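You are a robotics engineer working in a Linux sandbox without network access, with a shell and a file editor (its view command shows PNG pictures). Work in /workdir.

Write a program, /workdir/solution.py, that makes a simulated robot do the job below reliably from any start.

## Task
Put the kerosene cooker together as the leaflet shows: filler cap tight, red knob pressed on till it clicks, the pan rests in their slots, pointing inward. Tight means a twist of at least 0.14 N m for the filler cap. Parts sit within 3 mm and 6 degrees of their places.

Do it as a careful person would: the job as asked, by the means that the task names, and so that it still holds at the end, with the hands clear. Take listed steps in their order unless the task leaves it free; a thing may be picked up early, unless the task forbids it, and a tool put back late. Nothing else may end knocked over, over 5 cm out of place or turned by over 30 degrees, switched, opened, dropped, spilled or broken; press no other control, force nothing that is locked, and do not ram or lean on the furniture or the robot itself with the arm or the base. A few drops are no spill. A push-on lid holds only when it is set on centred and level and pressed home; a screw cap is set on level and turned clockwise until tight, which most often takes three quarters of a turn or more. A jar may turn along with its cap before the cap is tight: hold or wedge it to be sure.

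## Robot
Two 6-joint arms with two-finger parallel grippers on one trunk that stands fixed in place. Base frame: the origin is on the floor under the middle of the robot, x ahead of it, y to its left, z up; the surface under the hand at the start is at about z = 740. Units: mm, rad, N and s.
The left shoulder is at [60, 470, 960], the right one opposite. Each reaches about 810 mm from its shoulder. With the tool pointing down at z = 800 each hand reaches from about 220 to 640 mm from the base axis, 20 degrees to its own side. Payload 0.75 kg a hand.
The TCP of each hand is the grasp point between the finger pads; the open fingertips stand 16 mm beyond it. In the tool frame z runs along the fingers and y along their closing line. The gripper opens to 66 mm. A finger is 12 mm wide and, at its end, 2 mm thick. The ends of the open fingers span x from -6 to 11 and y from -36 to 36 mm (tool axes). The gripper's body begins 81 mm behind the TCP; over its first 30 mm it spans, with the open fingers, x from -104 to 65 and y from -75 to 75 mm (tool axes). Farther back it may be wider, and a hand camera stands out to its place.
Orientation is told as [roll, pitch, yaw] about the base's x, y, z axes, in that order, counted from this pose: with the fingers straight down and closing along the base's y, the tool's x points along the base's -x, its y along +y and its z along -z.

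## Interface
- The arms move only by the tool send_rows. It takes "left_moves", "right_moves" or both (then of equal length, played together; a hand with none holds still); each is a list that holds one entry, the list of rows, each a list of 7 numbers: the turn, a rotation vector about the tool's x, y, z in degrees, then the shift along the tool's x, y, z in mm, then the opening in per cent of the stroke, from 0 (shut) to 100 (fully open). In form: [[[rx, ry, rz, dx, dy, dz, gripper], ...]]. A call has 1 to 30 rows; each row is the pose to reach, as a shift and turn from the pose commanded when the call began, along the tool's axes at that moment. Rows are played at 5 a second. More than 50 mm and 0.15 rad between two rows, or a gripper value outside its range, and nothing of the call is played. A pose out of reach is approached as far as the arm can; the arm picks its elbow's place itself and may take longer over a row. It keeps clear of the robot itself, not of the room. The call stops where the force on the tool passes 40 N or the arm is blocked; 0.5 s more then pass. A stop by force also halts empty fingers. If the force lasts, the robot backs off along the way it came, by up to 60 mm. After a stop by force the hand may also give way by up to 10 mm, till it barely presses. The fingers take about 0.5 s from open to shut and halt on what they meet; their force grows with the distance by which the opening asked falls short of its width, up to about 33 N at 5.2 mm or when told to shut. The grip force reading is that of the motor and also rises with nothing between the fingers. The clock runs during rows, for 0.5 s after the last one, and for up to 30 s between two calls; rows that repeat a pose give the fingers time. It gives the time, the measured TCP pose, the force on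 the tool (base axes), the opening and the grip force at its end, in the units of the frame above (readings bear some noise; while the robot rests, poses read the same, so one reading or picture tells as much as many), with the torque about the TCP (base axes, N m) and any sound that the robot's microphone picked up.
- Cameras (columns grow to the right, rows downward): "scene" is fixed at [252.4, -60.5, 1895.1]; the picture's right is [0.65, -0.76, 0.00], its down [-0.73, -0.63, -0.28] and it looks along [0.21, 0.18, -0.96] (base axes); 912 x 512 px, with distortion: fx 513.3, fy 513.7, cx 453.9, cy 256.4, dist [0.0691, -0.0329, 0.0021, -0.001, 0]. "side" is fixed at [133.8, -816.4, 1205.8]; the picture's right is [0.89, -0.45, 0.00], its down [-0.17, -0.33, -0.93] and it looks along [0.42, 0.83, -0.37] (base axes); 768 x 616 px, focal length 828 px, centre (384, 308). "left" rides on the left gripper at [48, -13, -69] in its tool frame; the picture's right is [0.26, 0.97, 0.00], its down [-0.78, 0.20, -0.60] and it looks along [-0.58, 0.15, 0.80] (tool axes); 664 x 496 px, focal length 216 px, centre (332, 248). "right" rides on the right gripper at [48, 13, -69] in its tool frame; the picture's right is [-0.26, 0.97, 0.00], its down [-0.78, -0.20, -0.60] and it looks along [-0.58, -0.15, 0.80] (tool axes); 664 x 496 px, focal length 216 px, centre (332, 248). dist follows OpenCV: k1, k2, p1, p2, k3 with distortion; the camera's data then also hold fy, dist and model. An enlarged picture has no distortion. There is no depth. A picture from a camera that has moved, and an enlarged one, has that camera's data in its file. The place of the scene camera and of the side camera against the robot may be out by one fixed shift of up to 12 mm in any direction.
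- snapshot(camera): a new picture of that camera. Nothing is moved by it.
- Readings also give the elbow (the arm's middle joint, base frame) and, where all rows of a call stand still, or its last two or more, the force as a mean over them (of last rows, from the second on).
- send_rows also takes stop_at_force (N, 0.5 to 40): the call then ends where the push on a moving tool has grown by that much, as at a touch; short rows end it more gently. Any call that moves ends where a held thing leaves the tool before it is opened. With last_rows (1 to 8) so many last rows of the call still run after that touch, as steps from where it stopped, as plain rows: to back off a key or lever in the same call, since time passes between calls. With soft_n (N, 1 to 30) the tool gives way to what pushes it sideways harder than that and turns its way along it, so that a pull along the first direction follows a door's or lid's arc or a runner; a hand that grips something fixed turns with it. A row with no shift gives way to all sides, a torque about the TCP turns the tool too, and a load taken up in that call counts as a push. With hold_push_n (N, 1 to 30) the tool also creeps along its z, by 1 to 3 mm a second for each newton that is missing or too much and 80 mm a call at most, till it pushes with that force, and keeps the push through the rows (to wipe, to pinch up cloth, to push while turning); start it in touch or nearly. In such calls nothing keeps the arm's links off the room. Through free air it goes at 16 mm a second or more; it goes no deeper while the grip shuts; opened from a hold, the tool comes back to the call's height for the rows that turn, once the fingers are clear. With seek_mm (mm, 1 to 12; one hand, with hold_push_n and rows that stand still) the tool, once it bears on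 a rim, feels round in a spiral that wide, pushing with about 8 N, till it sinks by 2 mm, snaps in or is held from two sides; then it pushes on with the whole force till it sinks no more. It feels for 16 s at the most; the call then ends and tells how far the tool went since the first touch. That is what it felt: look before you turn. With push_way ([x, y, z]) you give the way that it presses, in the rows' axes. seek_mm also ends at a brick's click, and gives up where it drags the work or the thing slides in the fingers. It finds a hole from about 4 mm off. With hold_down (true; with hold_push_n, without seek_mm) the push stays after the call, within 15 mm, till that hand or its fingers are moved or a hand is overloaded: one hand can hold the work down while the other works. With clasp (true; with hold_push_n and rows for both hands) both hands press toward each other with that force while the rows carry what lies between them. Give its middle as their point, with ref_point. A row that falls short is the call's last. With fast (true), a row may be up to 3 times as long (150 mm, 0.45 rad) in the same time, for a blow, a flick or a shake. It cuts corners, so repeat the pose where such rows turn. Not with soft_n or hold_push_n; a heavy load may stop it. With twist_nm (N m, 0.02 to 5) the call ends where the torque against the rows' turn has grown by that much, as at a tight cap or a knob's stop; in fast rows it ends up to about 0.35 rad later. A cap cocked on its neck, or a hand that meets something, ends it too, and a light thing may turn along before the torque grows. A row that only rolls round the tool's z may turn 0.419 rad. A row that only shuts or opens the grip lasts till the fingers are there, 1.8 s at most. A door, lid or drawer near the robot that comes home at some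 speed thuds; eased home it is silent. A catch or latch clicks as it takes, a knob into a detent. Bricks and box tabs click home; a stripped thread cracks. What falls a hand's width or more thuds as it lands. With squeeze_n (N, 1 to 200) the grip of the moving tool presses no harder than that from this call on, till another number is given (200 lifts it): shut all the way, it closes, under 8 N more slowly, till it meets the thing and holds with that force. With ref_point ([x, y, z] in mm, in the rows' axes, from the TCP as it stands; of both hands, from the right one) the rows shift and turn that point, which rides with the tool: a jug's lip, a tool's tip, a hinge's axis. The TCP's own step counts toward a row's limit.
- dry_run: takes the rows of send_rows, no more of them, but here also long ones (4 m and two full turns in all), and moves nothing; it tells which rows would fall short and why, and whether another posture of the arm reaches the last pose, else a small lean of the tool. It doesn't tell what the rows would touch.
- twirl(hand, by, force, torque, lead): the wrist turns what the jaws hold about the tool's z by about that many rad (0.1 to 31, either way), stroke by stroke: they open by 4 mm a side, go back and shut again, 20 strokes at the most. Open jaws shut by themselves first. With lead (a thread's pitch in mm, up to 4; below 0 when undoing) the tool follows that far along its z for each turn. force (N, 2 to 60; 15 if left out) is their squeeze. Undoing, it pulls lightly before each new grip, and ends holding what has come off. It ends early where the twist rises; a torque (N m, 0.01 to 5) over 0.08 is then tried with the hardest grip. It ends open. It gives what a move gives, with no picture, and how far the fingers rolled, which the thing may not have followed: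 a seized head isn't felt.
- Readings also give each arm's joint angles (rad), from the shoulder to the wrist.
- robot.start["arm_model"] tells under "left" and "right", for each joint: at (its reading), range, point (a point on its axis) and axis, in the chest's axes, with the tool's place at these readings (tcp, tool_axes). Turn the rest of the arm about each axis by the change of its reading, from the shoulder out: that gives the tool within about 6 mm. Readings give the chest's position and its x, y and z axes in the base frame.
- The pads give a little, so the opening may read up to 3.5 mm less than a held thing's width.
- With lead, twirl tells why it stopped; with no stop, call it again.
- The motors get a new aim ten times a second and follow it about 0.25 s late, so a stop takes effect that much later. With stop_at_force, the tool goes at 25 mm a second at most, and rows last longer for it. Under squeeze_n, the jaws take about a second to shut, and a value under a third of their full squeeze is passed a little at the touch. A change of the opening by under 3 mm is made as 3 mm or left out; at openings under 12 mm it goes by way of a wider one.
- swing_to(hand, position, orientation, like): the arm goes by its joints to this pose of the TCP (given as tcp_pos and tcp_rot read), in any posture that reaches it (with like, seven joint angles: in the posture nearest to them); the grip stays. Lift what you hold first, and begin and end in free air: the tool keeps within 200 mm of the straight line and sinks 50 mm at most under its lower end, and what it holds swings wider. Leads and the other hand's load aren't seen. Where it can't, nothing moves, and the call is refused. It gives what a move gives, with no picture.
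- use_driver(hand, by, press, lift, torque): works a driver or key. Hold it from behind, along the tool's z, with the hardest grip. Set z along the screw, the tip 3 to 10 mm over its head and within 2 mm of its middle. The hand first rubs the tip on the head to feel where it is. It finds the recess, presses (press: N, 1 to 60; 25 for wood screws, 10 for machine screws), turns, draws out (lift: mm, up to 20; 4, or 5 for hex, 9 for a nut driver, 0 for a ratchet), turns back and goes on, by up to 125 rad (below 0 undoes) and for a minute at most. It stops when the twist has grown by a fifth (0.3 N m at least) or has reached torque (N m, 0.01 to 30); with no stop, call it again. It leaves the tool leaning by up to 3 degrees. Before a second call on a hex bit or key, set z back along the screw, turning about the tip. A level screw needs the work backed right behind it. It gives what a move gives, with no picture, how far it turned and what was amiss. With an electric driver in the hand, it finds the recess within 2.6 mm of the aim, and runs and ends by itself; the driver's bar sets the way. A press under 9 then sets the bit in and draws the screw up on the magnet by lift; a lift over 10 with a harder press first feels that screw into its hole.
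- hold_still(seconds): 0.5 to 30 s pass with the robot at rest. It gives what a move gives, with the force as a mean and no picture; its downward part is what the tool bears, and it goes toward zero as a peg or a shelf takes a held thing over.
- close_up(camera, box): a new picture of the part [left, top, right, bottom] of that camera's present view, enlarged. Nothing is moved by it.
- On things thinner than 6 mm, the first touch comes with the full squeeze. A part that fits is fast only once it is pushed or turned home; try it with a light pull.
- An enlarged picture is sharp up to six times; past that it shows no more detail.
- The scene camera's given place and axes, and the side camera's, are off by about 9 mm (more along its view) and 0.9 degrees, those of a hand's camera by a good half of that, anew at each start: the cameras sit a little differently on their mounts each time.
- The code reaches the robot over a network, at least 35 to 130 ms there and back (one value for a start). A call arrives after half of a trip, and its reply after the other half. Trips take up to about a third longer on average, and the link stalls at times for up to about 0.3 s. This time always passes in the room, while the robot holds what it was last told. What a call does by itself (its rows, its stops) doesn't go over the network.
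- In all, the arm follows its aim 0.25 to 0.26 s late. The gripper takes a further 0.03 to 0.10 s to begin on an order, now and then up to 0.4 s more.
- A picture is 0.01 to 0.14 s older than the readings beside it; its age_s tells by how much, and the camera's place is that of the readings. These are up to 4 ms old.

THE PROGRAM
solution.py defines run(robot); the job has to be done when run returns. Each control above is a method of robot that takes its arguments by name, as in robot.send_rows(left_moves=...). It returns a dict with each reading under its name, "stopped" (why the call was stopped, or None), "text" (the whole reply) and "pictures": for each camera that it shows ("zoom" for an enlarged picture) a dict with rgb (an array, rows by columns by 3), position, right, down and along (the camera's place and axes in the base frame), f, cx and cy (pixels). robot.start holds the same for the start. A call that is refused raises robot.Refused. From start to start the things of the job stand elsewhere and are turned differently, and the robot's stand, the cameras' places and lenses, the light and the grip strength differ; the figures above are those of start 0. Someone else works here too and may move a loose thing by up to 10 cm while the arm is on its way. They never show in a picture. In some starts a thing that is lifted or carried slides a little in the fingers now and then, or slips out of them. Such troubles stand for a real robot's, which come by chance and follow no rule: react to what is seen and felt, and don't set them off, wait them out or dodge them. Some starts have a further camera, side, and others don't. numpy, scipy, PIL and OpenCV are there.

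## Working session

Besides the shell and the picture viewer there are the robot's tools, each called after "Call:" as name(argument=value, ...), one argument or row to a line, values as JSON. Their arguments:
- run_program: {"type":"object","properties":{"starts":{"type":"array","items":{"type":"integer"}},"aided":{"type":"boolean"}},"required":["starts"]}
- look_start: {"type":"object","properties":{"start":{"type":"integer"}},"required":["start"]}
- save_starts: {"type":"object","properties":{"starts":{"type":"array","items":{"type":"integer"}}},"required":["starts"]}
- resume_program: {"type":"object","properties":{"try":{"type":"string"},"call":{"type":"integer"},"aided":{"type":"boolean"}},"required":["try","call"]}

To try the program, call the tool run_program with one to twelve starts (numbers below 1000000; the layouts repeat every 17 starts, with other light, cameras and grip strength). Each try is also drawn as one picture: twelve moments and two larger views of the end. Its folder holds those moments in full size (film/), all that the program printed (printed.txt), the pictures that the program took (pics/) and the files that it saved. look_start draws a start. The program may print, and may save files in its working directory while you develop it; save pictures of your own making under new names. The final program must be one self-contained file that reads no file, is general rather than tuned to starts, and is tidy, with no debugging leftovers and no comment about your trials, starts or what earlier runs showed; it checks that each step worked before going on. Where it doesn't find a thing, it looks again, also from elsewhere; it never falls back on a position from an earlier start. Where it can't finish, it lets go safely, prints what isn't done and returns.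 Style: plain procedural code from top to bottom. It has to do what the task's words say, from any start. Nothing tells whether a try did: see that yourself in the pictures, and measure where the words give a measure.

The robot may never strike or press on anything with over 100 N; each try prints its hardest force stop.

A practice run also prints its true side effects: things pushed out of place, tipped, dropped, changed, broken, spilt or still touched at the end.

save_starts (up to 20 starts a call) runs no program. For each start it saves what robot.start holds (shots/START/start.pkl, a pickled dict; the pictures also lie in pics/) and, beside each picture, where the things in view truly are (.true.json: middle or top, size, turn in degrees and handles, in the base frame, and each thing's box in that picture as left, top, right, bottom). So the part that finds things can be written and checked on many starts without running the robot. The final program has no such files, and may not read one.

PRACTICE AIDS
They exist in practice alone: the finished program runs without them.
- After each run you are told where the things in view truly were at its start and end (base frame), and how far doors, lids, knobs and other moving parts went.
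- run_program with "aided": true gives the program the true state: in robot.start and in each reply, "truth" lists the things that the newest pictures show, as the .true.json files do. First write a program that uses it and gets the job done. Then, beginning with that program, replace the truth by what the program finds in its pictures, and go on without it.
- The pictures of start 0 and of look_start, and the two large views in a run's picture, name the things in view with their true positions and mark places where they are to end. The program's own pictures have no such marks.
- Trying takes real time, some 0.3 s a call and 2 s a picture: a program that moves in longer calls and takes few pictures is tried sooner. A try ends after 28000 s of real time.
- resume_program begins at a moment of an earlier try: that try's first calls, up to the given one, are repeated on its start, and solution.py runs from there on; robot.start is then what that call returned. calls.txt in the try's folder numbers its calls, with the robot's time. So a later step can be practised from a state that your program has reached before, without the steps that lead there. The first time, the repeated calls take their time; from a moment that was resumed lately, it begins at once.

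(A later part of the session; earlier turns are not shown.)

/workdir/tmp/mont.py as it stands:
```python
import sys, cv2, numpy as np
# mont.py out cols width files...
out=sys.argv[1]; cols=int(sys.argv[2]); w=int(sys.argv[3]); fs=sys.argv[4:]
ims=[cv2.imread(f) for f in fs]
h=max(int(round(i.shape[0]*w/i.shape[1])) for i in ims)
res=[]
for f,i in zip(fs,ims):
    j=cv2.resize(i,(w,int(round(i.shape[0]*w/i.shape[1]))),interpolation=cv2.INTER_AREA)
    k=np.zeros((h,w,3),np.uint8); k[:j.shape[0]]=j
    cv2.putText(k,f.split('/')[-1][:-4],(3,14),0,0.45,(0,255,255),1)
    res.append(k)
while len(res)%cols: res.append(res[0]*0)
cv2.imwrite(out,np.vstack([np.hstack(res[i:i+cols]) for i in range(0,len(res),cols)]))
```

Call:
run_program(
  starts=[225,226,227,228,229,230,231,232,233,234,235,236],
  aided=false,
)

```text
start 225: the program ran to its end; ended at 929 s after 766 calls; force stops 0; side effects: none; picture: runs/054_start225/film.png
truly, at the start (base frame, mm): kerosene cooker tank middle [472.0, 67.0, 829.0], turned -90.0 degrees; narrow flame sleeve middle [349.0, -278.0, 777.0], turned -19.0 degrees; flame spreader middle [454.0, -404.0, 752.0], turned 65.0 degrees; wide flame sleeve middle [391.0, -152.0, 775.0], turned 63.0 degrees; heat drum middle [591.0, -249.0, 780.0], turned -157.0 degrees; cooker top ring middle [557.0, 395.0, 749.0], turned 32.0 degrees; pan rest middle [381.0, 247.0, 757.0], turned 56.0 degrees; pan rest middle [301.0, 215.0, 757.0], turned -117.0 degrees; pan rest middle [376.0, 443.0, 757.0], turned 61.0 degrees; filler cap middle [627.0, -384.0, 749.0], turned 103.0 degrees; wick lever knob middle [295.0, -126.0, 751.0], turned 177.0 degrees
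truly, at the end (base frame, mm): kerosene cooker tank middle [363.0, 22.0, 828.0], turned -93.0 degrees; narrow flame sleeve middle [364.0, 36.0, 856.0], turned -23.0 degrees; flame spreader middle [363.0, 36.0, 899.0], turned 137.0 degrees; wide flame sleeve middle [364.0, 36.0, 854.0], turned 60.0 degrees; heat drum middle [364.0, 36.0, 859.0], turned 170.0 degrees; cooker top ring middle [364.0, 36.0, 914.0], turned 27.0 degrees; pan rest middle [391.0, -16.0, 926.0], turned -62.0 degrees; pan rest middle [396.0, 85.0, 926.0], turned 57.0 degrees; pan rest middle [307.0, 38.0, 926.0], turned 177.0 degrees; filler cap middle [276.0, 42.0, 821.0], turned 117.0 degrees; wick lever knob middle [357.0, -98.0, 813.0], turned -143.0 degrees
Setback with the knob: the knob slides in the fingers.

start 226: the program ran to its end; ended at 881 s after 747 calls; force stops 0; side effects: none; picture: runs/054_start226/film.png
truly, at the start (base frame, mm): kerosene cooker tank middle [546.0, 23.0, 829.0], turned -85.0 degrees; narrow flame sleeve middle [389.0, -278.0, 777.0], turned -77.0 degrees; flame spreader middle [581.0, -359.0, 752.0], turned -12.0 degrees; wide flame sleeve middle [326.0, 4.0, 775.0], turned 166.0 degrees; heat drum middle [628.0, -191.0, 780.0], turned 3.0 degrees; cooker top ring middle [508.0, 410.0, 749.0], turned -113.0 degrees; pan rest middle [588.0, 229.0, 757.0], turned 153.0 degrees; pan rest middle [318.0, 175.0, 757.0], turned 118.0 degrees; pan rest middle [344.0, 380.0, 757.0], turned -52.0 degrees; filler cap middle [370.0, -195.0, 749.0], turned -148.0 degrees; wick lever knob middle [564.0, -298.0, 751.0], turned 23.0 degrees
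truly, at the end (base frame, mm): kerosene cooker tank middle [365.0, 71.0, 828.0], turned -94.0 degrees; narrow flame sleeve middle [366.0, 85.0, 856.0], turned -67.0 degrees; flame spreader middle [366.0, 84.0, 899.0], turned -2.0 degrees; wide flame sleeve middle [367.0, 85.0, 854.0], turned -168.0 degrees; heat drum middle [367.0, 84.0, 859.0], turned 29.0 degrees; cooker top ring middle [367.0, 84.0, 914.0], turned -94.0 degrees; pan rest middle [392.0, 32.0, 926.0], turned -63.0 degrees; pan rest middle [309.0, 88.0, 926.0], turned 176.0 degrees; pan rest middle [400.0, 133.0, 926.0], turned 57.0 degrees; filler cap middle [278.0, 92.0, 821.0], turned -137.0 degrees; wick lever knob middle [356.0, -49.0, 813.0], turned 19.0 degrees

start 227: the program ran to its end; ended at 906 s after 715 calls; force stops 0; side effects: none; picture: runs/054_start227/film.png
truly, at the start (base frame, mm): kerosene cooker tank middle [421.0, -82.0, 829.0], turned 88.0 degrees; narrow flame sleeve middle [709.0, -133.0, 777.0], turned 76.0 degrees; flame spreader middle [624.0, -251.0, 752.0], turned 89.0 degrees; wide flame sleeve middle [566.0, -498.0, 775.0], turned 82.0 degrees; heat drum middle [505.0, -327.0, 780.0], turned 5.0 degrees; cooker top ring middle [534.0, 265.0, 749.0], turned -39.0 degrees; pan rest middle [315.0, 196.0, 757.0], turned 71.0 degrees; pan rest middle [382.0, 93.0, 757.0], turned 147.0 degrees; pan rest middle [354.0, 416.0, 757.0], turned 13.0 degrees; filler cap middle [339.0, -321.0, 749.0], turned -173.0 degrees; wick lever knob middle [613.0, -330.0, 751.0], turned 39.0 degrees
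truly, at the end (base frame, mm): kerosene cooker tank middle [362.0, 67.0, 828.0], turned -9.0 degrees; narrow flame sleeve middle [347.0, 69.0, 856.0], turned 111.0 degrees; flame spreader middle [347.0, 68.0, 899.0], turned -162.0 degrees; wide flame sleeve middle [347.0, 69.0, 854.0], turned 72.0 degrees; heat drum middle [348.0, 69.0, 859.0], turned -36.0 degrees; cooker top ring middle [347.0, 68.0, 914.0], turned -9.0 degrees; pan rest middle [338.0, 9.0, 926.0], turned -98.0 degrees; pan rest middle [403.0, 90.0, 926.0], turned 21.0 degrees; pan rest middle [302.0, 104.0, 926.0], turned 141.0 degrees; filler cap middle [334.0, -18.0, 821.0], turned -107.0 degrees; wick lever knob middle [481.0, 49.0, 813.0], turned 59.0 degrees

start 228: the program ran to its end; ended at 815 s after 722 calls; force stops 0; side effects: none; picture: runs/054_start228/film.png
truly, at the start (base frame, mm): kerosene cooker tank middle [486.0, -67.0, 829.0], turned -89.0 degrees; narrow flame sleeve middle [759.0, -264.0, 777.0], turned -142.0 degrees; flame spreader middle [648.0, -388.0, 752.0], turned 80.0 degrees; wide flame sleeve middle [420.0, -257.0, 775.0], turned -107.0 degrees; heat drum middle [497.0, -454.0, 780.0], turned -26.0 degrees; cooker top ring middle [569.0, 235.0, 749.0], turned -22.0 degrees; pan rest middle [419.0, 157.0, 757.0], turned -94.0 degrees; pan rest middle [339.0, 132.0, 757.0], turned -46.0 degrees; pan rest middle [362.0, 371.0, 757.0], turned 140.0 degrees; filler cap middle [515.0, -241.0, 749.0], turned -10.0 degrees; wick lever knob middle [295.0, -202.0, 751.0], turned -179.0 degrees
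truly, at the end (base frame, mm): kerosene cooker tank middle [385.0, 47.0, 828.0], turned -92.0 degrees; narrow flame sleeve middle [386.0, 61.0, 856.0], turned -160.0 degrees; flame spreader middle [387.0, 61.0, 899.0], turned 139.0 degrees; wide flame sleeve middle [386.0, 61.0, 854.0], turned -99.0 degrees; heat drum middle [386.0, 61.0, 859.0], turned 32.0 degrees; cooker top ring middle [386.0, 62.0, 914.0], turned 27.0 degrees; pan rest middle [412.0, 10.0, 926.0], turned -62.0 degrees; pan rest middle [417.0, 111.0, 926.0], turned 58.0 degrees; pan rest middle [328.0, 64.0, 926.0], turned 177.0 degrees; filler cap middle [298.0, 66.0, 821.0], turned 106.0 degrees; wick lever knob middle [380.0, -73.0, 813.0], turned -137.0 degrees

start 229: the program ran to its end; ended at 890 s after 781 calls; force stops 0; side effects: none; picture: runs/054_start229/film.png
truly, at the start (base frame, mm): kerosene cooker tank middle [465.0, -121.0, 829.0], turned -179.0 degrees; narrow flame sleeve middle [431.0, -350.0, 777.0], turned 142.0 degrees; flame spreader middle [562.0, -330.0, 752.0], turned 164.0 degrees; wide flame sleeve middle [681.0, -224.0, 775.0], turned 161.0 degrees; heat drum middle [557.0, -511.0, 780.0], turned -104.0 degrees; cooker top ring middle [577.0, 213.0, 749.0], turned 125.0 degrees; pan rest middle [349.0, 72.0, 757.0], turned 116.0 degrees; pan rest middle [335.0, 214.0, 757.0], turned 127.0 degrees; pan rest middle [318.0, 325.0, 757.0], turned -18.0 degrees; filler cap middle [413.0, -490.0, 749.0], turned -109.0 degrees; wick lever knob middle [363.0, -431.0, 751.0], turned 69.0 degrees
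truly, at the end (base frame, mm): kerosene cooker tank middle [330.0, 54.0, 828.0], turned 105.0 degrees; narrow flame sleeve middle [333.0, 40.0, 856.0], turned 23.0 degrees; flame spreader middle [333.0, 40.0, 899.0], turned 90.0 degrees; wide flame sleeve middle [333.0, 40.0, 854.0], turned 57.0 degrees; heat drum middle [333.0, 40.0, 859.0], turned -145.0 degrees; cooker top ring middle [333.0, 39.0, 914.0], turned -15.0 degrees; pan rest middle [318.0, -18.0, 926.0], turned -106.0 degrees; pan rest middle [291.0, 82.0, 926.0], turned 135.0 degrees; pan rest middle [390.0, 54.0, 926.0], turned 15.0 degrees; filler cap middle [418.0, 63.0, 821.0], turned -169.0 degrees; wick lever knob middle [299.0, 171.0, 813.0], turned -6.0 degrees

start 230: the program ran to its end; ended at 965 s after 832 calls; force stops 0; side effects: none; picture: runs/054_start230/film.png
truly, at the start (base frame, mm): kerosene cooker tank middle [498.0, 18.0, 829.0], turned 180.0 degrees; narrow flame sleeve middle [451.0, -384.0, 777.0], turned 65.0 degrees; flame spreader middle [283.0, -325.0, 752.0], turned 25.0 degrees; wide flame sleeve middle [552.0, -369.0, 775.0], turned -12.0 degrees; heat drum middle [441.0, -233.0, 780.0], turned -52.0 degrees; cooker top ring middle [487.0, 333.0, 749.0], turned -120.0 degrees; pan rest middle [281.0, 302.0, 757.0], turned -23.0 degrees; pan rest middle [318.0, -92.0, 757.0], turned -82.0 degrees; pan rest middle [283.0, 183.0, 757.0], turned 155.0 degrees; filler cap middle [341.0, -232.0, 749.0], turned -176.0 degrees; wick lever knob middle [374.0, -365.0, 751.0], turned -138.0 degrees
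truly, at the end (base frame, mm): kerosene cooker tank middle [291.0, 3.0, 828.0], turned 130.0 degrees; narrow flame sleeve middle [300.0, -9.0, 856.0], turned 0.0 degrees; flame spreader middle [300.0, -10.0, 899.0], turned -70.0 degrees; wide flame sleeve middle [300.0, -9.0, 854.0], turned -92.0 degrees; heat drum middle [300.0, -10.0, 859.0], turned 167.0 degrees; cooker top ring middle [300.0, -9.0, 914.0], turned -109.0 degrees; pan rest middle [345.0, 29.0, 926.0], turned 41.0 degrees; pan rest middle [311.0, -67.0, 926.0], turned -80.0 degrees; pan rest middle [244.0, 11.0, 926.0], turned 161.0 degrees; filler cap middle [367.0, 49.0, 821.0], turned 165.0 degrees; wick lever knob middle [212.0, 95.0, 813.0], turned 157.0 degrees

start 231: the program ran to its end; ended at 1048 s after 902 calls; force stops 0; side effects: none; picture: runs/054_start231/film.png
truly, at the start (base frame, mm): kerosene cooker tank middle [549.0, -51.0, 829.0], turned 6.0 degrees; narrow flame sleeve middle [363.0, -176.0, 777.0], turned -68.0 degrees; flame spreader middle [320.0, -256.0, 752.0], turned 38.0 degrees; wide flame sleeve middle [671.0, -297.0, 775.0], turned 20.0 degrees; heat drum middle [548.0, -284.0, 780.0], turned 59.0 degrees; cooker top ring middle [586.0, 287.0, 749.0], turned -86.0 degrees; pan rest middle [386.0, 299.0, 757.0], turned -55.0 degrees; pan rest middle [306.0, 179.0, 757.0], turned -129.0 degrees; pan rest middle [364.0, 369.0, 757.0], turned 155.0 degrees; filler cap middle [448.0, -298.0, 749.0], turned 8.0 degrees; wick lever knob middle [346.0, -394.0, 751.0], turned 7.0 degrees
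truly, at the end (base frame, mm): kerosene cooker tank middle [405.0, 81.0, 828.0], turned 1.0 degrees; narrow flame sleeve middle [391.0, 81.0, 856.0], turned -84.0 degrees; flame spreader middle [391.0, 80.0, 899.0], turned 69.0 degrees; wide flame sleeve middle [391.0, 80.0, 854.0], turned 66.0 degrees; heat drum middle [391.0, 80.0, 859.0], turned 59.0 degrees; cooker top ring middle [390.0, 81.0, 914.0], turned -118.0 degrees; pan rest middle [337.0, 109.0, 926.0], turned 152.0 degrees; pan rest middle [441.0, 113.0, 926.0], turned 32.0 degrees; pan rest middle [392.0, 22.0, 926.0], turned -87.0 degrees; filler cap middle [392.0, -7.0, 821.0], turned -5.0 degrees; wick lever knob middle [526.0, 84.0, 813.0], turned -7.0 degrees
Setback with the rest 1: the left arm stopped: stopped in row 4 (left hand): the held thing left the tool; the commanded pose is now the measured one.

start 232: the program ran to its end; ended at 837 s after 709 calls; force stops 0; side effects: none; picture: runs/054_start232/film.png
truly, at the start (base frame, mm): kerosene cooker tank middle [437.0, -16.0, 829.0], turned -90.0 degrees; narrow flame sleeve middle [555.0, -491.0, 777.0], turned -27.0 degrees; flame spreader middle [361.0, -246.0, 752.0], turned 126.0 degrees; wide flame sleeve middle [452.0, -308.0, 775.0], turned -176.0 degrees; heat drum middle [669.0, -270.0, 780.0], turned 174.0 degrees; cooker top ring middle [565.0, 311.0, 749.0], turned 70.0 degrees; pan rest middle [404.0, 273.0, 757.0], turned -57.0 degrees; pan rest middle [617.0, -16.0, 757.0], turned 50.0 degrees; pan rest middle [319.0, 250.0, 757.0], turned 15.0 degrees; filler cap middle [579.0, -338.0, 749.0], turned -170.0 degrees; wick lever knob middle [522.0, -274.0, 751.0], turned -99.0 degrees
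truly, at the end (base frame, mm): kerosene cooker tank middle [377.0, 67.0, 828.0], turned -91.0 degrees; narrow flame sleeve middle [378.0, 81.0, 856.0], turned 16.0 degrees; flame spreader middle [378.0, 80.0, 899.0], turned -175.0 degrees; wide flame sleeve middle [378.0, 81.0, 854.0], turned 153.0 degrees; heat drum middle [378.0, 80.0, 859.0], turned -141.0 degrees; cooker top ring middle [378.0, 80.0, 914.0], turned 29.0 degrees; pan rest middle [320.0, 81.0, 926.0], turned 179.0 degrees; pan rest middle [406.0, 29.0, 926.0], turned -61.0 degrees; pan rest middle [409.0, 130.0, 926.0], turned 59.0 degrees; filler cap middle [290.0, 83.0, 821.0], turned 84.0 degrees; wick lever knob middle [375.0, -54.0, 813.0], turned -40.0 degrees

start 233: the program ran to its end; ended at 997 s after 810 calls; force stops 0; side effects: none; picture: runs/054_start233/film.png
truly, at the start (base frame, mm): kerosene cooker tank middle [477.0, 12.0, 829.0], turned -99.0 degrees; narrow flame sleeve middle [386.0, -427.0, 777.0], turned 152.0 degrees; flame spreader middle [333.0, -342.0, 752.0], turned 50.0 degrees; wide flame sleeve middle [392.0, -255.0, 775.0], turned 118.0 degrees; heat drum middle [589.0, -283.0, 780.0], turned -60.0 degrees; cooker top ring middle [584.0, 312.0, 749.0], turned -85.0 degrees; pan rest middle [342.0, 219.0, 757.0], turned 76.0 degrees; pan rest middle [310.0, -11.0, 757.0], turned 105.0 degrees; pan rest middle [406.0, 420.0, 757.0], turned 104.0 degrees; filler cap middle [476.0, -319.0, 749.0], turned 70.0 degrees; wick lever knob middle [651.0, -392.0, 751.0], turned 156.0 degrees
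truly, at the end (base frame, mm): kerosene cooker tank middle [333.0, 100.0, 828.0], turned -130.0 degrees; narrow flame sleeve middle [342.0, 111.0, 856.0], turned 142.0 degrees; flame spreader middle [342.0, 110.0, 899.0], turned -4.0 degrees; wide flame sleeve middle [342.0, 110.0, 854.0], turned 3.0 degrees; heat drum middle [342.0, 110.0, 859.0], turned -146.0 degrees; cooker top ring middle [343.0, 109.0, 914.0], turned -125.0 degrees; pan rest middle [294.0, 143.0, 926.0], turned 144.0 degrees; pan rest middle [338.0, 50.0, 926.0], turned -95.0 degrees; pan rest middle [396.0, 133.0, 926.0], turned 26.0 degrees; filler cap middle [275.0, 167.0, 821.0], turned 80.0 degrees; wick lever knob middle [256.0, 7.0, 813.0], turned 147.0 degrees
Setback with the cap: the tank is not where it was.

start 234: the program ran to its end; ended at 1222 s after 987 calls; force stops 0; side effects: none; picture: runs/054_start234/film.png
truly, at the start (base frame, mm): kerosene cooker tank middle [420.0, 163.0, 829.0], turned 79.0 degrees; narrow flame sleeve middle [368.0, -84.0, 777.0], turned -107.0 degrees; flame spreader middle [657.0, -241.0, 752.0], turned 122.0 degrees; wide flame sleeve middle [451.0, -77.0, 775.0], turned 102.0 degrees; heat drum middle [590.0, -115.0, 780.0], turned -35.0 degrees; cooker top ring middle [560.0, 487.0, 749.0], turned 88.0 degrees; pan rest middle [634.0, 147.0, 757.0], turned 88.0 degrees; pan rest middle [606.0, 343.0, 757.0], turned -127.0 degrees; pan rest middle [312.0, 421.0, 757.0], turned -166.0 degrees; filler cap middle [345.0, -198.0, 749.0], turned 136.0 degrees; wick lever knob middle [417.0, -162.0, 751.0], turned -47.0 degrees
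truly, at the end (base frame, mm): kerosene cooker tank middle [366.0, 11.0, 828.0], turned -4.0 degrees; narrow flame sleeve middle [352.0, 11.0, 856.0], turned 144.0 degrees; flame spreader middle [351.0, 10.0, 899.0], turned 43.0 degrees; wide flame sleeve middle [351.0, 11.0, 854.0], turned -59.0 degrees; heat drum middle [351.0, 11.0, 859.0], turned 173.0 degrees; cooker top ring middle [350.0, 13.0, 914.0], turned -3.0 degrees; pan rest middle [402.0, 39.0, 926.0], turned 27.0 degrees; pan rest middle [347.0, -46.0, 926.0], turned -94.0 degrees; pan rest middle [301.0, 45.0, 926.0], turned 146.0 degrees; filler cap middle [345.0, -76.0, 821.0], turned 104.0 degrees; wick lever knob middle [486.0, 2.0, 813.0], turned 128.0 degrees; red rice dough middle [485.0, -975.0, 769.0], turned -90.0 degrees
Setback with the knob: the right arm stopped: stopped in row 14 (right hand): the held thing left the tool; the commanded pose is now the measured one.
Setback with the ring: the left arm stopped: stopped in row 4 (left hand): the held thing left the tool; the commanded pose is now the measured one.

start 235: the program ran to its end; ended at 871 s after 740 calls; force stops 0; side effects: none; picture: runs/054_start235/film.png
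truly, at the start (base frame, mm): kerosene cooker tank middle [422.0, -26.0, 829.0], turned -180.0 degrees; narrow flame sleeve middle [273.0, -341.0, 777.0], turned 112.0 degrees; flame spreader middle [471.0, -209.0, 752.0], turned -64.0 degrees; wide flame sleeve middle [387.0, -489.0, 775.0], turned -79.0 degrees; heat drum middle [524.0, -352.0, 780.0], turned 70.0 degrees; cooker top ring middle [490.0, 227.0, 749.0], turned 92.0 degrees; pan rest middle [306.0, 378.0, 757.0], turned 77.0 degrees; pan rest middle [255.0, 205.0, 757.0], turned 8.0 degrees; pan rest middle [337.0, 241.0, 757.0], turned -128.0 degrees; filler cap middle [373.0, -349.0, 749.0], turned -168.0 degrees; wick lever knob middle [672.0, -135.0, 751.0], turned -112.0 degrees
truly, at the end (base frame, mm): kerosene cooker tank middle [315.0, 35.0, 828.0], turned 125.0 degrees; narrow flame sleeve middle [323.0, 23.0, 856.0], turned 117.0 degrees; flame spreader middle [323.0, 23.0, 899.0], turned -118.0 degrees; wide flame sleeve middle [323.0, 23.0, 854.0], turned -89.0 degrees; heat drum middle [322.0, 22.0, 859.0], turned -19.0 degrees; cooker top ring middle [323.0, 22.0, 914.0], turned 126.0 degrees; pan rest middle [371.0, 57.0, 926.0], turned 36.0 degrees; pan rest middle [329.0, -36.0, 926.0], turned -83.0 degrees; pan rest middle [269.0, 46.0, 926.0], turned 156.0 degrees; filler cap middle [396.0, 73.0, 821.0], turned 107.0 degrees; wick lever knob middle [246.0, 134.0, 813.0], turned -92.0 degrees

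start 236: the program ran to its end; ended at 1090 s after 728 calls; force stops 0; side effects: none; picture: runs/054_start236/film.png
truly, at the start (base frame, mm): kerosene cooker tank middle [423.0, -32.0, 829.0], turned -88.0 degrees; narrow flame sleeve middle [410.0, -480.0, 777.0], turned -166.0 degrees; flame spreader middle [281.0, -307.0, 752.0], turned -54.0 degrees; wide flame sleeve middle [599.0, -83.0, 775.0], turned -5.0 degrees; heat drum middle [497.0, -309.0, 780.0], turned -62.0 degrees; cooker top ring middle [541.0, 239.0, 749.0], turned -105.0 degrees; pan rest middle [379.0, 190.0, 757.0], turned -148.0 degrees; pan rest middle [261.0, 96.0, 757.0], turned 114.0 degrees; pan rest middle [311.0, 346.0, 757.0], turned 15.0 degrees; filler cap middle [366.0, -289.0, 749.0], turned -179.0 degrees; wick lever knob middle [577.0, -159.0, 751.0], turned -5.0 degrees
truly, at the end (base frame, mm): kerosene cooker tank middle [329.0, -192.0, 829.0], turned -86.0 degrees; narrow flame sleeve middle [328.0, -177.0, 857.0], turned -117.0 degrees; flame spreader middle [328.0, -176.0, 899.0], turned -156.0 degrees; wide flame sleeve middle [619.0, -15.0, 769.0], turned 20.0 degrees; heat drum middle [497.0, -309.0, 780.0], turned -62.0 degrees; cooker top ring middle [541.0, 239.0, 749.0], turned -105.0 degrees; pan rest middle [379.0, 190.0, 757.0], turned -148.0 degrees; pan rest middle [261.0, 96.0, 757.0], turned 114.0 degrees; pan rest middle [311.0, 346.0, 757.0], turned 15.0 degrees; filler cap middle [240.0, -184.0, 821.0], turned -99.0 degrees; wick lever knob middle [338.0, -312.0, 813.0], turned 33.0 degrees
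Setback with the wide sleeve: the wide sleeve is not seen in the fingers.
Setback with the wide sleeve: the right arm stopped: stopped in row 1 (right hand): the held thing left the tool; the commanded pose is now the measured one.
Setback with the wide sleeve: the wide sleeve cannot be reached.
Setback with the wide sleeve: the wide sleeve cannot be reached.
Setback with the wide sleeve: the wide sleeve cannot be reached.
Setback with the wide sleeve: the wide sleeve cannot be reached.
Setback with the wide sleeve: the wide sleeve cannot be reached.
Setback with the wide sleeve: the wide sleeve cannot be reached.
Setback with the wide sleeve: the wide sleeve cannot be reached.
Setback with the wide sleeve: the wide sleeve cannot be reached.
Setback with the wide sleeve: the wide sleeve cannot be reached.
Setback with the wide sleeve: the wide sleeve cannot be reached.
Setback with the wide sleeve: the wide sleeve cannot be reached.
Setback with the wide sleeve: the wide sleeve cannot be reached.
Setback with the wide sleeve: the wide sleeve cannot be reached.
Not done: wide sleeve, drum, ring, rest 1, rest 2, rest 3
```

View /workdir/runs/054_start236/film.png

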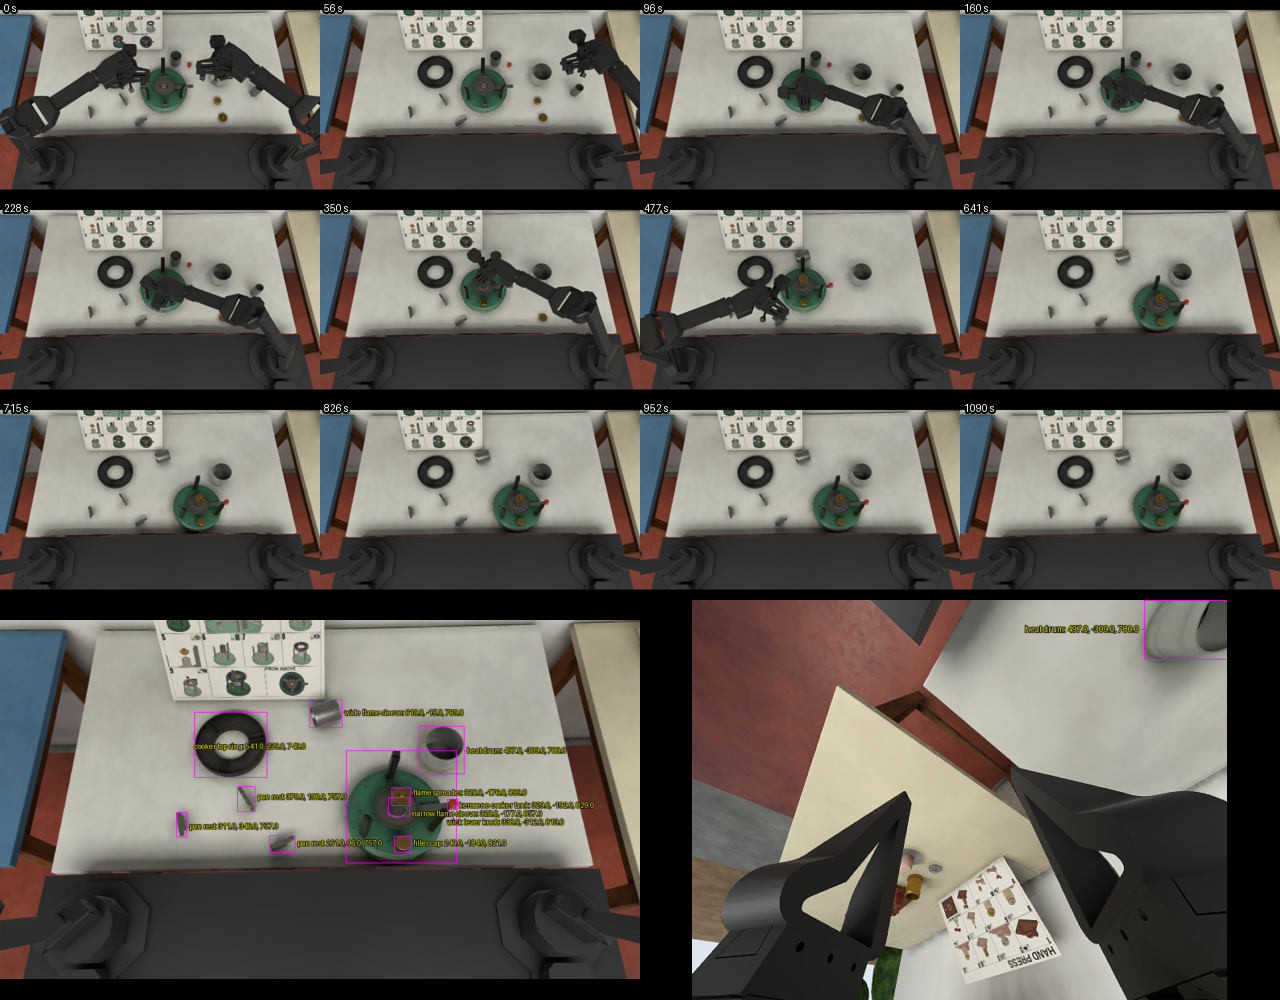

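```bash
cd /workdir; ls runs/054_start236 runs/054_start236/pics | head -40; ls runs/054_start236/pics | wc -l; sed -n 1,3p runs/054_start236/calls.txt; grep -n "left the tool" runs/054_start236/calls.txt | cut -c1-200
```

```text
runs/054_start236:
calls.txt
film
film.png
pics
printed.txt
solution.py

runs/054_start236/pics:
000_left.json
000_left.png
000_right.json
000_right.png
000_scene.json
000_scene.png
000_side.json
000_side.png
007_scene.json
007_scene.png
008_zoom.json
008_zoom.png
009_zoom.json
009_zoom.png
010_zoom.json
010_zoom.png
011_zoom.json
011_zoom.png
012_zoom.json
012_zoom.png
013_zoom.json
013_zoom.png
014_zoom.json
014_zoom.png
015_zoom.json
015_zoom.png
016_zoom.json
016_zoom.png
020_left.json
020_left.png
024_left.json
676
1 0.9 s send_rows
2 7.1 s send_rows
3 7.9 s send_rows
```

```bash
cd /workdir && awk '$2>380 && $2<470' runs/054_start236/calls.txt | tr '\n' ';' | cut -c1-3000; echo; ls runs/054_start236/pics/*.png | sed 's/.*\///' | tr '\n' ' ' | cut -c1-4200
```

```text
277 385.4 s send_rows;278 385.4 s snapshot;279 387.3 s send_rows;280 388.1 s send_rows;281 388.9 s send_rows;282 389.7 s send_rows;283 390.5 s send_rows;284 390.6 s snapshot;285 392.1 s send_rows;286 392.9 s send_rows;287 393.7 s send_rows;288 394.5 s send_rows;289 395.3 s send_rows;290 396.1 s send_rows;291 396.9 s send_rows;292 397.8 s send_rows;293 398.6 s send_rows;294 399.4 s send_rows;295 400.2 s send_rows;296 401.0 s send_rows;297 401.1 s snapshot;298 402.3 s send_rows;299 403.3 s send_rows;300 404.7 s send_rows;301 404.8 s snapshot;302 406.1 s send_rows;303 409.1 s send_rows;304 409.2 s snapshot;305 410.5 s send_rows;306 411.3 s send_rows;307 412.1 s send_rows;308 412.9 s send_rows;309 413.0 s snapshot;310 414.2 s send_rows;311 414.3 s snapshot;312 416.1 s send_rows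;313 417.7 s send_rows;314 417.8 s snapshot;315 419.6 s send_rows;316 419.7 s snapshot;317 421.4 s send_rows;318 422.8 s send_rows;319 424.6 s send_rows;320 429.9 s send_rows;321 429.9 s snapshot;322 430.1 s close_up;323 430.2 s close_up;324 430.3 s close_up;325 430.4 s close_up;326 430.6 s close_up;327 430.7 s close_up;328 430.8 s close_up;329 431.0 s close_up;330 431.1 s close_up;331 442.4 s send_rows;332 447.0 s send_rows;333 447.1 s snapshot;334 447.4 s snapshot;335 447.5 s close_up;336 447.6 s close_up;337 447.7 s close_up;338 447.8 s close_up;339 447.9 s close_up;340 448.1 s close_up;341 448.2 s close_up;342 450.9 s send_rows;343 452.9 s send_rows;344 453.0 s snapshot;345 453.2 s snapshot;346 453.4 s close_up;347 453.5 s close_up;348 453.6 s close_up;349 453.8 s close_up;350 453.9 s close_up;351 454.0 s close_up;352 454.1 s close_up;353 454.2 s close_up;354 464.2 s send_rows;355 467.5 s send_rows;356 467.6 s snapshot;357 467.8 s snapshot;358 467.9 s close_up;359 468.0 s close_up;360 468.2 s close_up;361 468.3 s close_up;362 468.4 s close_up;363 468.5 s close_up;364 468.7 s close_up;365 468.8 s close_up;

000_left.png 000_right.png 000_scene.png 000_side.png 007_scene.png 008_zoom.png 009_zoom.png 010_zoom.png 011_zoom.png 012_zoom.png 013_zoom.png 014_zoom.png 015_zoom.png 016_zoom.png 020_left.png 024_left.png 028_left.png 035_right.png 038_right.png 045_right.png 047_right.png 049_right.png 051_right.png 055_right.png 057_right.png 059_right.png 062_right.png 066_right.png 078_right.png 089_right.png 102_right.png 104_right.png 116_right.png 118_right.png 132_right.png 145_right.png 157_right.png 168_right.png 179_right.png 181_right.png 193_right.png 197_right.png 199_right.png 202_right.png 204_right.png 207_right.png 210_right.png 212_right.png 214_right.png 217_right.png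 229_right.png 249_right.png 252_right.png 254_right.png 258_right.png 262_right.png 264_right.png 266_right.png 268_right.png 273_right.png 293_right.png 297_right.png 301_right.png 303_right.png 305_right.png 308_right.png 310_right.png 312_right.png 314_right.png 321_right.png 334_right.png 338_right.png 341_right.png 347_right.png 349_right.png 352_right.png 354_right.png 359_scene.png 360_zoom.png 361_zoom.png 362_zoom.png 363_zoom.png 364_zoom.png 365_zoom.png 366_zoom.png 367_zoom.png 368_zoom.png 371_left.png 372_left.png 373_zoom.png 374_zoom.png 375_zoom.png 376_zoom.png 377_zoom.png 378_zoom.png 379_zoom.png 383_left.png 384_left.png 385_zoom.png 386_zoom.png 387_zoom.png 388_zoom.png 389_zoom.png 390_zoom.png 391_zoom.png 392_zoom.png 395_left.png 396_left.png 397_zoom.png 398_zoom.png 399_zoom.png 400_zoom.png 401_zoom.png 402_zoom.png 403_zoom.png 404_zoom.png 407_left.png 408_left.png 409_zoom.png 410_zoom.png 411_zoom.png 412_zoom.png 414_zoom.png 415_zoom.png 416_zoom.png 417_zoom.png 423_right.png 424_right.png 426_zoom.png 427_zoom.png 428_zoom.png 429_zoom.png 430_zoom.png 431_zoom.png 434_right.png 435_right.png 436_zoom.png 437_zoom.png 438_zoom.png 439_zoom.png 440_zoom.png 441_zoom.png 442_zoom.png 443_zoom.png 446_right.png 447_right.png 448_zoom.png 449_zoom.png 450_zoom.png 451_zoom.png 452_zoom.png 453_zoom.png 454_zoom.png 460_right.png 463_right.png 466_right.png 470_right.png 472_right.png 475_right.png 478_right.png 480_right.png 482_right.png 484_right.png 486_right.png 488_right.png 490_right.png 492_right.png 494_right.png 496_right.png 498_right.png 502_right.png 506_scene.png 507_zoom.png 508_zoom.png 509_zoom.png 510_zoom.png 511_zoom.png 512_zoom.png 513_zoom.png 514_zoom.png 515_zoom.png 518_right.png 521_right.png 524_right.png 528_scene.png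 529_zoom.png 530_zoom.png 531_zoom.png 532_zoom.png 533_zoom.png 534_zoom.png 535_zoom.png 536_zoom.png 537_zoom.png 540_right.png 543_right.png 546_right.png 550_scene.png 551_zoom.png 552_zoom.png 553_zoom.png 554_zoom.png 555_zoom.png 556_zoom.png 557_zoom.png 558_zoom.png 559_zoom.png 562_right.png 565_right.png 568_right.png 572_scene.png 573_zoom.png 574_zoom.png 575_zoom.png 576_zoom.png 577_zoom.png 578_zoom.png 579_zoom.png 580_zoom.png 581_zoom.png 584_right.png 587_right.png 590_right.png 593_scene.png 594_zoom.png 595_zoom.png 596_zoom.png 597_zoom.png 598_zoom.png 599_zoom.png 600_zoom.png 601_zoom.png 602_zoom.png 605_right.png 608_right.png 611_right.png 614_scene.png 615_zoom.png 616_zoom.png 617_zoom.png 618_zoom.png 619_zoom.png 620_zoom.png 621_zoom.png 622_zoom.png 623_zoom.png 626_right.png 629_right.png 632_right.png 635_scene.png 636_zoom.png 637_zoom.png 638_zoom.png 639_zoom.png 640_zoom.png 641_zoom.png 642_zoom.png 643_zoom.png 644_zoom.png 647_right.png 650_right.png 653_right.png 656_scene.png 657_zoom.png 658_zoom.png 659_zoom.png 660_zoom.png 661_zoom.png 662_zoom.png 663_zoom.png 664_zoom.png 665_zoom.png 668_right.png 671_right.png 674_right.png 677_scene.png 678_zoom.png 679_zoom.png 680_zoom.png 681_zoom.png 682_zoom.png 683_zoom.png 684_zoom.png 685_zoom.png 686_zoom.png 689_right.png 692_right.png 695_right.png 698_scene.png 699_zoom.png 700_zoom.png 701_zoom.png 702_zoom.png 703_zoom.png 704_zoom.png 705_zoom.png 706_zoom.png 707_zoom.png 710_right.png 713_right.png 716_right.png 719_scene.png 720_zoom.png 721_zoom.png 722_zoom.png 723_zoom.png 724_zoom.png 725_zoom.png 726_zoom.png 727_zoom.png 728_zoom.png 731_right.png 734_right.png 
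```

```bash
cd /workdir && P=runs/054_start236/pics; python3 tmp/mont.py tmp/m.png 3 640 $P/341_right.png $P/347_right.png $P/349_right.png $P/352_right.png $P/354_right.png $P/359_scene.png $P/371_left.png $P/423_right.png $P/460_right.png; cat dev/plansim.py; cat dev/lab.py
```

```text
import os; os.environ['OMP_NUM_THREADS']=os.environ['OPENBLAS_NUM_THREADS']='1'
exec(open('/workdir/dev/lab.py').read().replace("SRC='/workdir/src/'","SRC=os.environ.get('SRC','/workdir/src/')"))
import copy
FILES=sorted(glob.glob('/workdir/runs/04[0-8]_*/states.pkl'))
EV=[]
def inspect(job,thing): thing['in doubt']=False
def jitter(pose,mm,deg):
    return shift(*R.normal(0,mm,2))@pose@spin(np.radians(R.normal(0,deg)))
def move_part(job,thing,plan):
    if not np.isfinite(plan['cost']): raise Trouble('no way to move '+thing['name'])
    EV.append('mv-'+thing['name'][:4]); pose=plan['goal']
    if lean(pose)>1: pose,thing['kind']=pose@SHAPES[thing['kind']]['tip'],FALLEN[thing['kind']][0]
    thing['pose'],thing['seat']=jitter(on_table(*pose[:2,3],heading(pose)),2,2),None
def take(job,arm,thing,grip): pass
def drag_tank(job,drag):
    tank=job['things']['tank']; way=np.vstack([columns_of([dict(tank,pose=pose)]) for pose in drag['passed']])
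    for thing in drag['blockers']:
        if not fetch(job,thing,way,[job['caution']]): thing['toll']+=6; EV.append('toll'); return
    for thing in standing(job,but=with_mounted(job,tank)):
        if far_off(supposing(job,'tank',drag['passed'][-1]),thing): EV.append('far'); fetch(job,thing,way,range(4))
    job['drags']+=1; EV.append('drag'); put(job,tank,jitter(drag['passed'][-1],5,4))
def mount(job,thing,plan):
    EV.append(thing['name'][:4].upper()+plan['arm']['hand'][0]); goal=plan['goal']
    seat_at(job,thing,goal); thing['done']=True
    if thing['kind'] in('cap','knob'): put(job,job['things']['tank'],jitter(job['things']['tank']['pose'],2,1.5))
def fits(job,thing,pose):
    size=FOOTPRINTS[thing['kind']]
    if inside_top(job,pose[:2,3])<size+3 or off_leaflet(*pose[:3,3])<size-40: return False
    mine=columns_of([dict(thing,pose=pose)]); other=columns_of(standing(job,but=with_mounted(job,thing)))
    return (norm(mine[:,None,:2]-other[:,:2],axis=2)-mine[:,None,2]-other[:,2]).min()>6
def shove(job,thing,mm,deg):
    for _ in range(40):
        a=R.uniform(0,7); d=R.uniform(.3,1)*mm; pose=shift(d*np.cos(a),d*np.sin(a))@thing['pose']@spin(np.radians(R.uniform(-deg,deg)))
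        if fits(job,thing,pose) and min(norm(a['shoulder'][:2]-pose[:2,3]) for a in job['arms'].values())<660: put(job,thing,pose); EV.append('~'+thing['name'][:4]); return
def synth(seed):
    global R
    R=np.random.default_rng(seed); job=new_job0(0); EV.clear(); U=R.uniform; T=job['things']
    edge=U(220,305); job['top']=ConvexHull([(edge,-640),(856,-640),(856,600),(edge,600)]).equations
    sh=np.array([a['shoulder'][:2] for a in job['arms'].values()]); ty=U(-125,150)
    T['tank']['pose']=on_table(edge+U(155,295),ty,np.radians(90*R.integers(4)+U(-14,14)))
    for name in ('ring','drum','wide sleeve','narrow sleeve','spreader','cap','knob','rest 1','rest 2','rest 3'):
        t=T[name]; size=FOOTPRINTS[t['kind']]
        for i in range(3000):
            if name=='ring': p=(U(485,600),ty+U(200,400))
            elif t['kind']=='rest': p=(U(edge+size+3,640 if R.random()<.3 else 470),U(ty-110,455))
            else: p=(U(edge+size+3,edge+500),U(-520,ty-30))
            if norm(sh-p,axis=1).min()>733 or p[1]>490 or off_leaflet(*p,740)<size-25: continue
            if min(norm(o['pose'][:2,3]-p)-size-FOOTPRINTS[o['kind']] for o in standing(job))<(11 if t['kind']=='rest' else 32): continue
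            pose=on_table(*p,U(0,7))
            if fits(job,t,pose): break
        else: return None
        t['pose']=pose
    e=R.normal(0,12,2)
    for t in T.values(): t['pose']=shift(*e)@t['pose']
    job['top'][:,2]-=job['top'][:,:2]@e
    for a in job['arms'].values(): a['errors'][18:20]=e+R.normal(0,4,2)
    return job
def setup(seed):
    global R
    if seed>=3000: return synth(seed)
    R=np.random.default_rng(seed); f=FILES[seed%len(FILES)]; st=pickle.load(open(f,'rb'))
    job=copy.deepcopy(st[sorted(st)[1]]); job.setdefault('drags',0); EV.clear()
    for t in job['things'].values(): t['patience']=32
    if any(t['pose'] is None for t in job['things'].values()): return None
    if seed>=1000:
        shove(job,job['things']['tank'],50,180 if seed>=2000 else 15)
        for t in standing(job)[1:]: shove(job,t,50,180)
        EV.clear()
    return job
def sim(seed,stop=None):
    job=setup(seed)
    if job is None: return None
    left=R.integers(0,3)
    while to_do(job) and to_do(job)[0]['patience']>0:
        thing=to_do(job)[0]; thing['patience']-=1
        if left and R.random()<.12 and thing['seat'] is None:
            left-=1; shove(job,job['things']['tank'] if thing['kind']=='cap' and R.random()<.5 else thing,100,30)
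        if stop and stop(job): return job
        try: advance(job,thing)
        except Trouble as e:
            EV.append('!'); 
            if EV[-3:]==['!']*3: break
    return job
if __name__=='__main__':
    for seed in eval(sys.argv[1]):
        t=time.time(); job=sim(seed)
        if job is None: continue
        T=job['things']['tank']['pose']
        print(seed,'FAIL '+to_do(job)[0]['name'] if to_do(job) else 'ok',len(EV),'%.0fs'%(time.time()-t),' '.join(EV),T[:2,3].round(),round(np.degrees(heading(T))),flush=True)
import sys,glob,json,pickle,time,os
SRC='/workdir/src/'
for _f in sorted(glob.glob(SRC+'[a-y]_*.py')): exec(compile(open(_f).read(),_f,'exec'),globals())
np.set_printoptions(suppress=True,precision=2,linewidth=200)
def loadpic(f):
    c=json.load(open(f[:-4]+'.json')); c['rgb']=cv2.imread(f)[:,:,::-1].copy(); p=picture_of(c); p['rgb']=c['rgb']; p['file']=f; return p
def loadrun(d):
    log=pickle.load(open(d+'/log.pkl','rb')); fs=sorted(f for f in glob.glob(d+'/pics/*.png') if not f.split('/')[-1].startswith('000')); fs.sort(key=lambda f:int(f.split('/')[-1].split('_')[0])); k=max(len(fs)-sum(len(e['pics']) for e in log),0)
    for e in log:
        for cam in e['pics']:
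            e['file']=fs[k]; k+=1
    return log
def readT(r,h): return frame(Rotation.from_euler('xyz',r[h+'_tcp_rot']).as_matrix()@np.diag([-1.,1,-1]),r[h+'_tcp_pos'])
KINDS=[('tank','tank'),('cap','cap'),('knob','knob'),('narrow','narrow sleeve'),('spreader','spreader'),('wide','wide sleeve'),('drum','drum'),('ring','ring'),('rest','rest')]
def kind_of(name):
    for a,b in KINDS:
        if a in name: return b
def truthT(t):
    T=on_table(t['centre'][0],t['centre'][1],np.radians(t['yaw']))
    return T@shift(-14.5) if 'tank' in t['name'] else T
def draw(p,bodies,others=(),k=1,im=None,col=(0,255,255),gamma=.65):
    if im is None: im=cv2.resize(((rgb_of(p)[:,:,::-1]/255.)**gamma*255).astype(np.uint8),None,fx=k,fy=k,interpolation=cv2.INTER_CUBIC)
    m=edge_marks(p,bodies,others,1500)
    for u,c in zip(pixels(p,m['points']),m['contrast']): cv2.circle(im,(int((u[0]*k-.5)*16),int((u[1]*k-.5)*16)),10,col if norm(c)>.25 else (255,128,0),-1,cv2.LINE_AA,4)
    return im
def truth_of(s):
    t=json.load(open(glob.glob(f'/workdir/shots/{s%17}/pics/*scene.true.json')[0])); t=t if isinstance(t,list) else t['things']
    return [(kind_of(x['name']),truthT(x)) for x in t if abs(x['centre'][1])<640 and kind_of(x['name']) and 'leaflet' not in x['name']]
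def loadmosaic(d):
    m=pickle.load(open(d+'/mosaic.pkl','rb')); m['light']=tint_of(cv2.imread(d+'/mosaic.png')[:,:,::-1].astype(np.float32)/180); m['blurred']={}; m['shading']=1; m['view']=inv(m['pose']); m['fingers']=[]; sp=pixels(m,moved(m['view'],table_grid()[40:-40,15:-40])); m['white']=np.percentile(sample(m,sp,2)[in_view(m,sp)],60,axis=0); m['edges']=sharp_edges(m); return m
def rgb_of(p): L=p['light']; return np.clip((np.exp((L+L.mean(-1,keepdims=True))/2)-.1)*180,0,255)
def say(*a): pass
def remember(*a): pass
def new_job0(s=0):
    st=pickle.load(open(f'/workdir/shots/{s%17}/start.pkl','rb'))
    return {'scene':None,'caution':0,'drags':0,'false finds':[],'heard':'','arms':{h:new_arm(st,h) for h in HANDS},'things':{n:new_thing(n) for n in ('tank',)+PARTS}}
def true_job(s):
    job=new_job0(s); i=0
    for k,T in truth_of(s):
        if k=='rest': i+=1
        job['things'][k+' %d'%i if k=='rest' else k]['pose']=T
    job['top']=ConvexHull([(240,-640),(900,-640),(900,640),(240,640)]).equations
    return job
class Replay:
    def __init__(s,d,n=0):
        s.log=loadrun(d); s.i=[i for i,e in enumerate(s.log) if e['name']=='snapshot' and e['args']['camera']=='scene'][n]
    def nxt(s,**k):
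        e=s.log[s.i]; s.i+=1; c=list(e['pics'])[0]; return {'pictures':{c:dict(e['pics'][c],rgb=cv2.imread(e['file'])[:,:,::-1].copy())}}
    snapshot=close_up=nxt
def mosaic_of(d,n=0): return enlarged_picture({'robot':Replay(d,n)},'scene')
def scatter(sets,title='',size=(330,400)):
    W,H=size; im=np.full((H,W,3),255,np.uint8); X=np.concatenate([s[0] for s in sets]); Y=np.concatenate([s[1] for s in sets])
    if not len(X): return im
    x0,x1,y0,y1=X.min(),X.max()+1e-6,Y.min(),Y.max()+1e-6
    P=lambda x,y:(int(35+(x-x0)/(x1-x0)*(W-45)),int(H-20-(y-y0)/(y1-y0)*(H-40)))
    def ticks(a,b):
        st=10**np.floor(np.log10((b-a)/2.5)); st*=(1 if (b-a)/st<8 else 2 if (b-a)/st<14 else 5); return np.arange(np.ceil(a/st)*st,b,st)
    for t in ticks(x0,x1): cv2.line(im,P(t,y0),P(t,y1),(220,220,220)); cv2.putText(im,'%g'%round(t,4),(P(t,y0)[0]-10,H-5),0,.35,(0,0,0))
    for t in ticks(y0,y1): cv2.line(im,P(x0,t),P(x1,t),(220,220,220)); cv2.putText(im,'%g'%round(t,4),(2,P(x0,t)[1]+3),0,.35,(0,0,0))
    for xs,ys,c in sets:
        for x,y in zip(xs,ys): cv2.circle(im,P(x,y),2,c,-1)
    cv2.putText(im,title,(40,14),0,.5,(0,0,0)); return im

VERB=False
```

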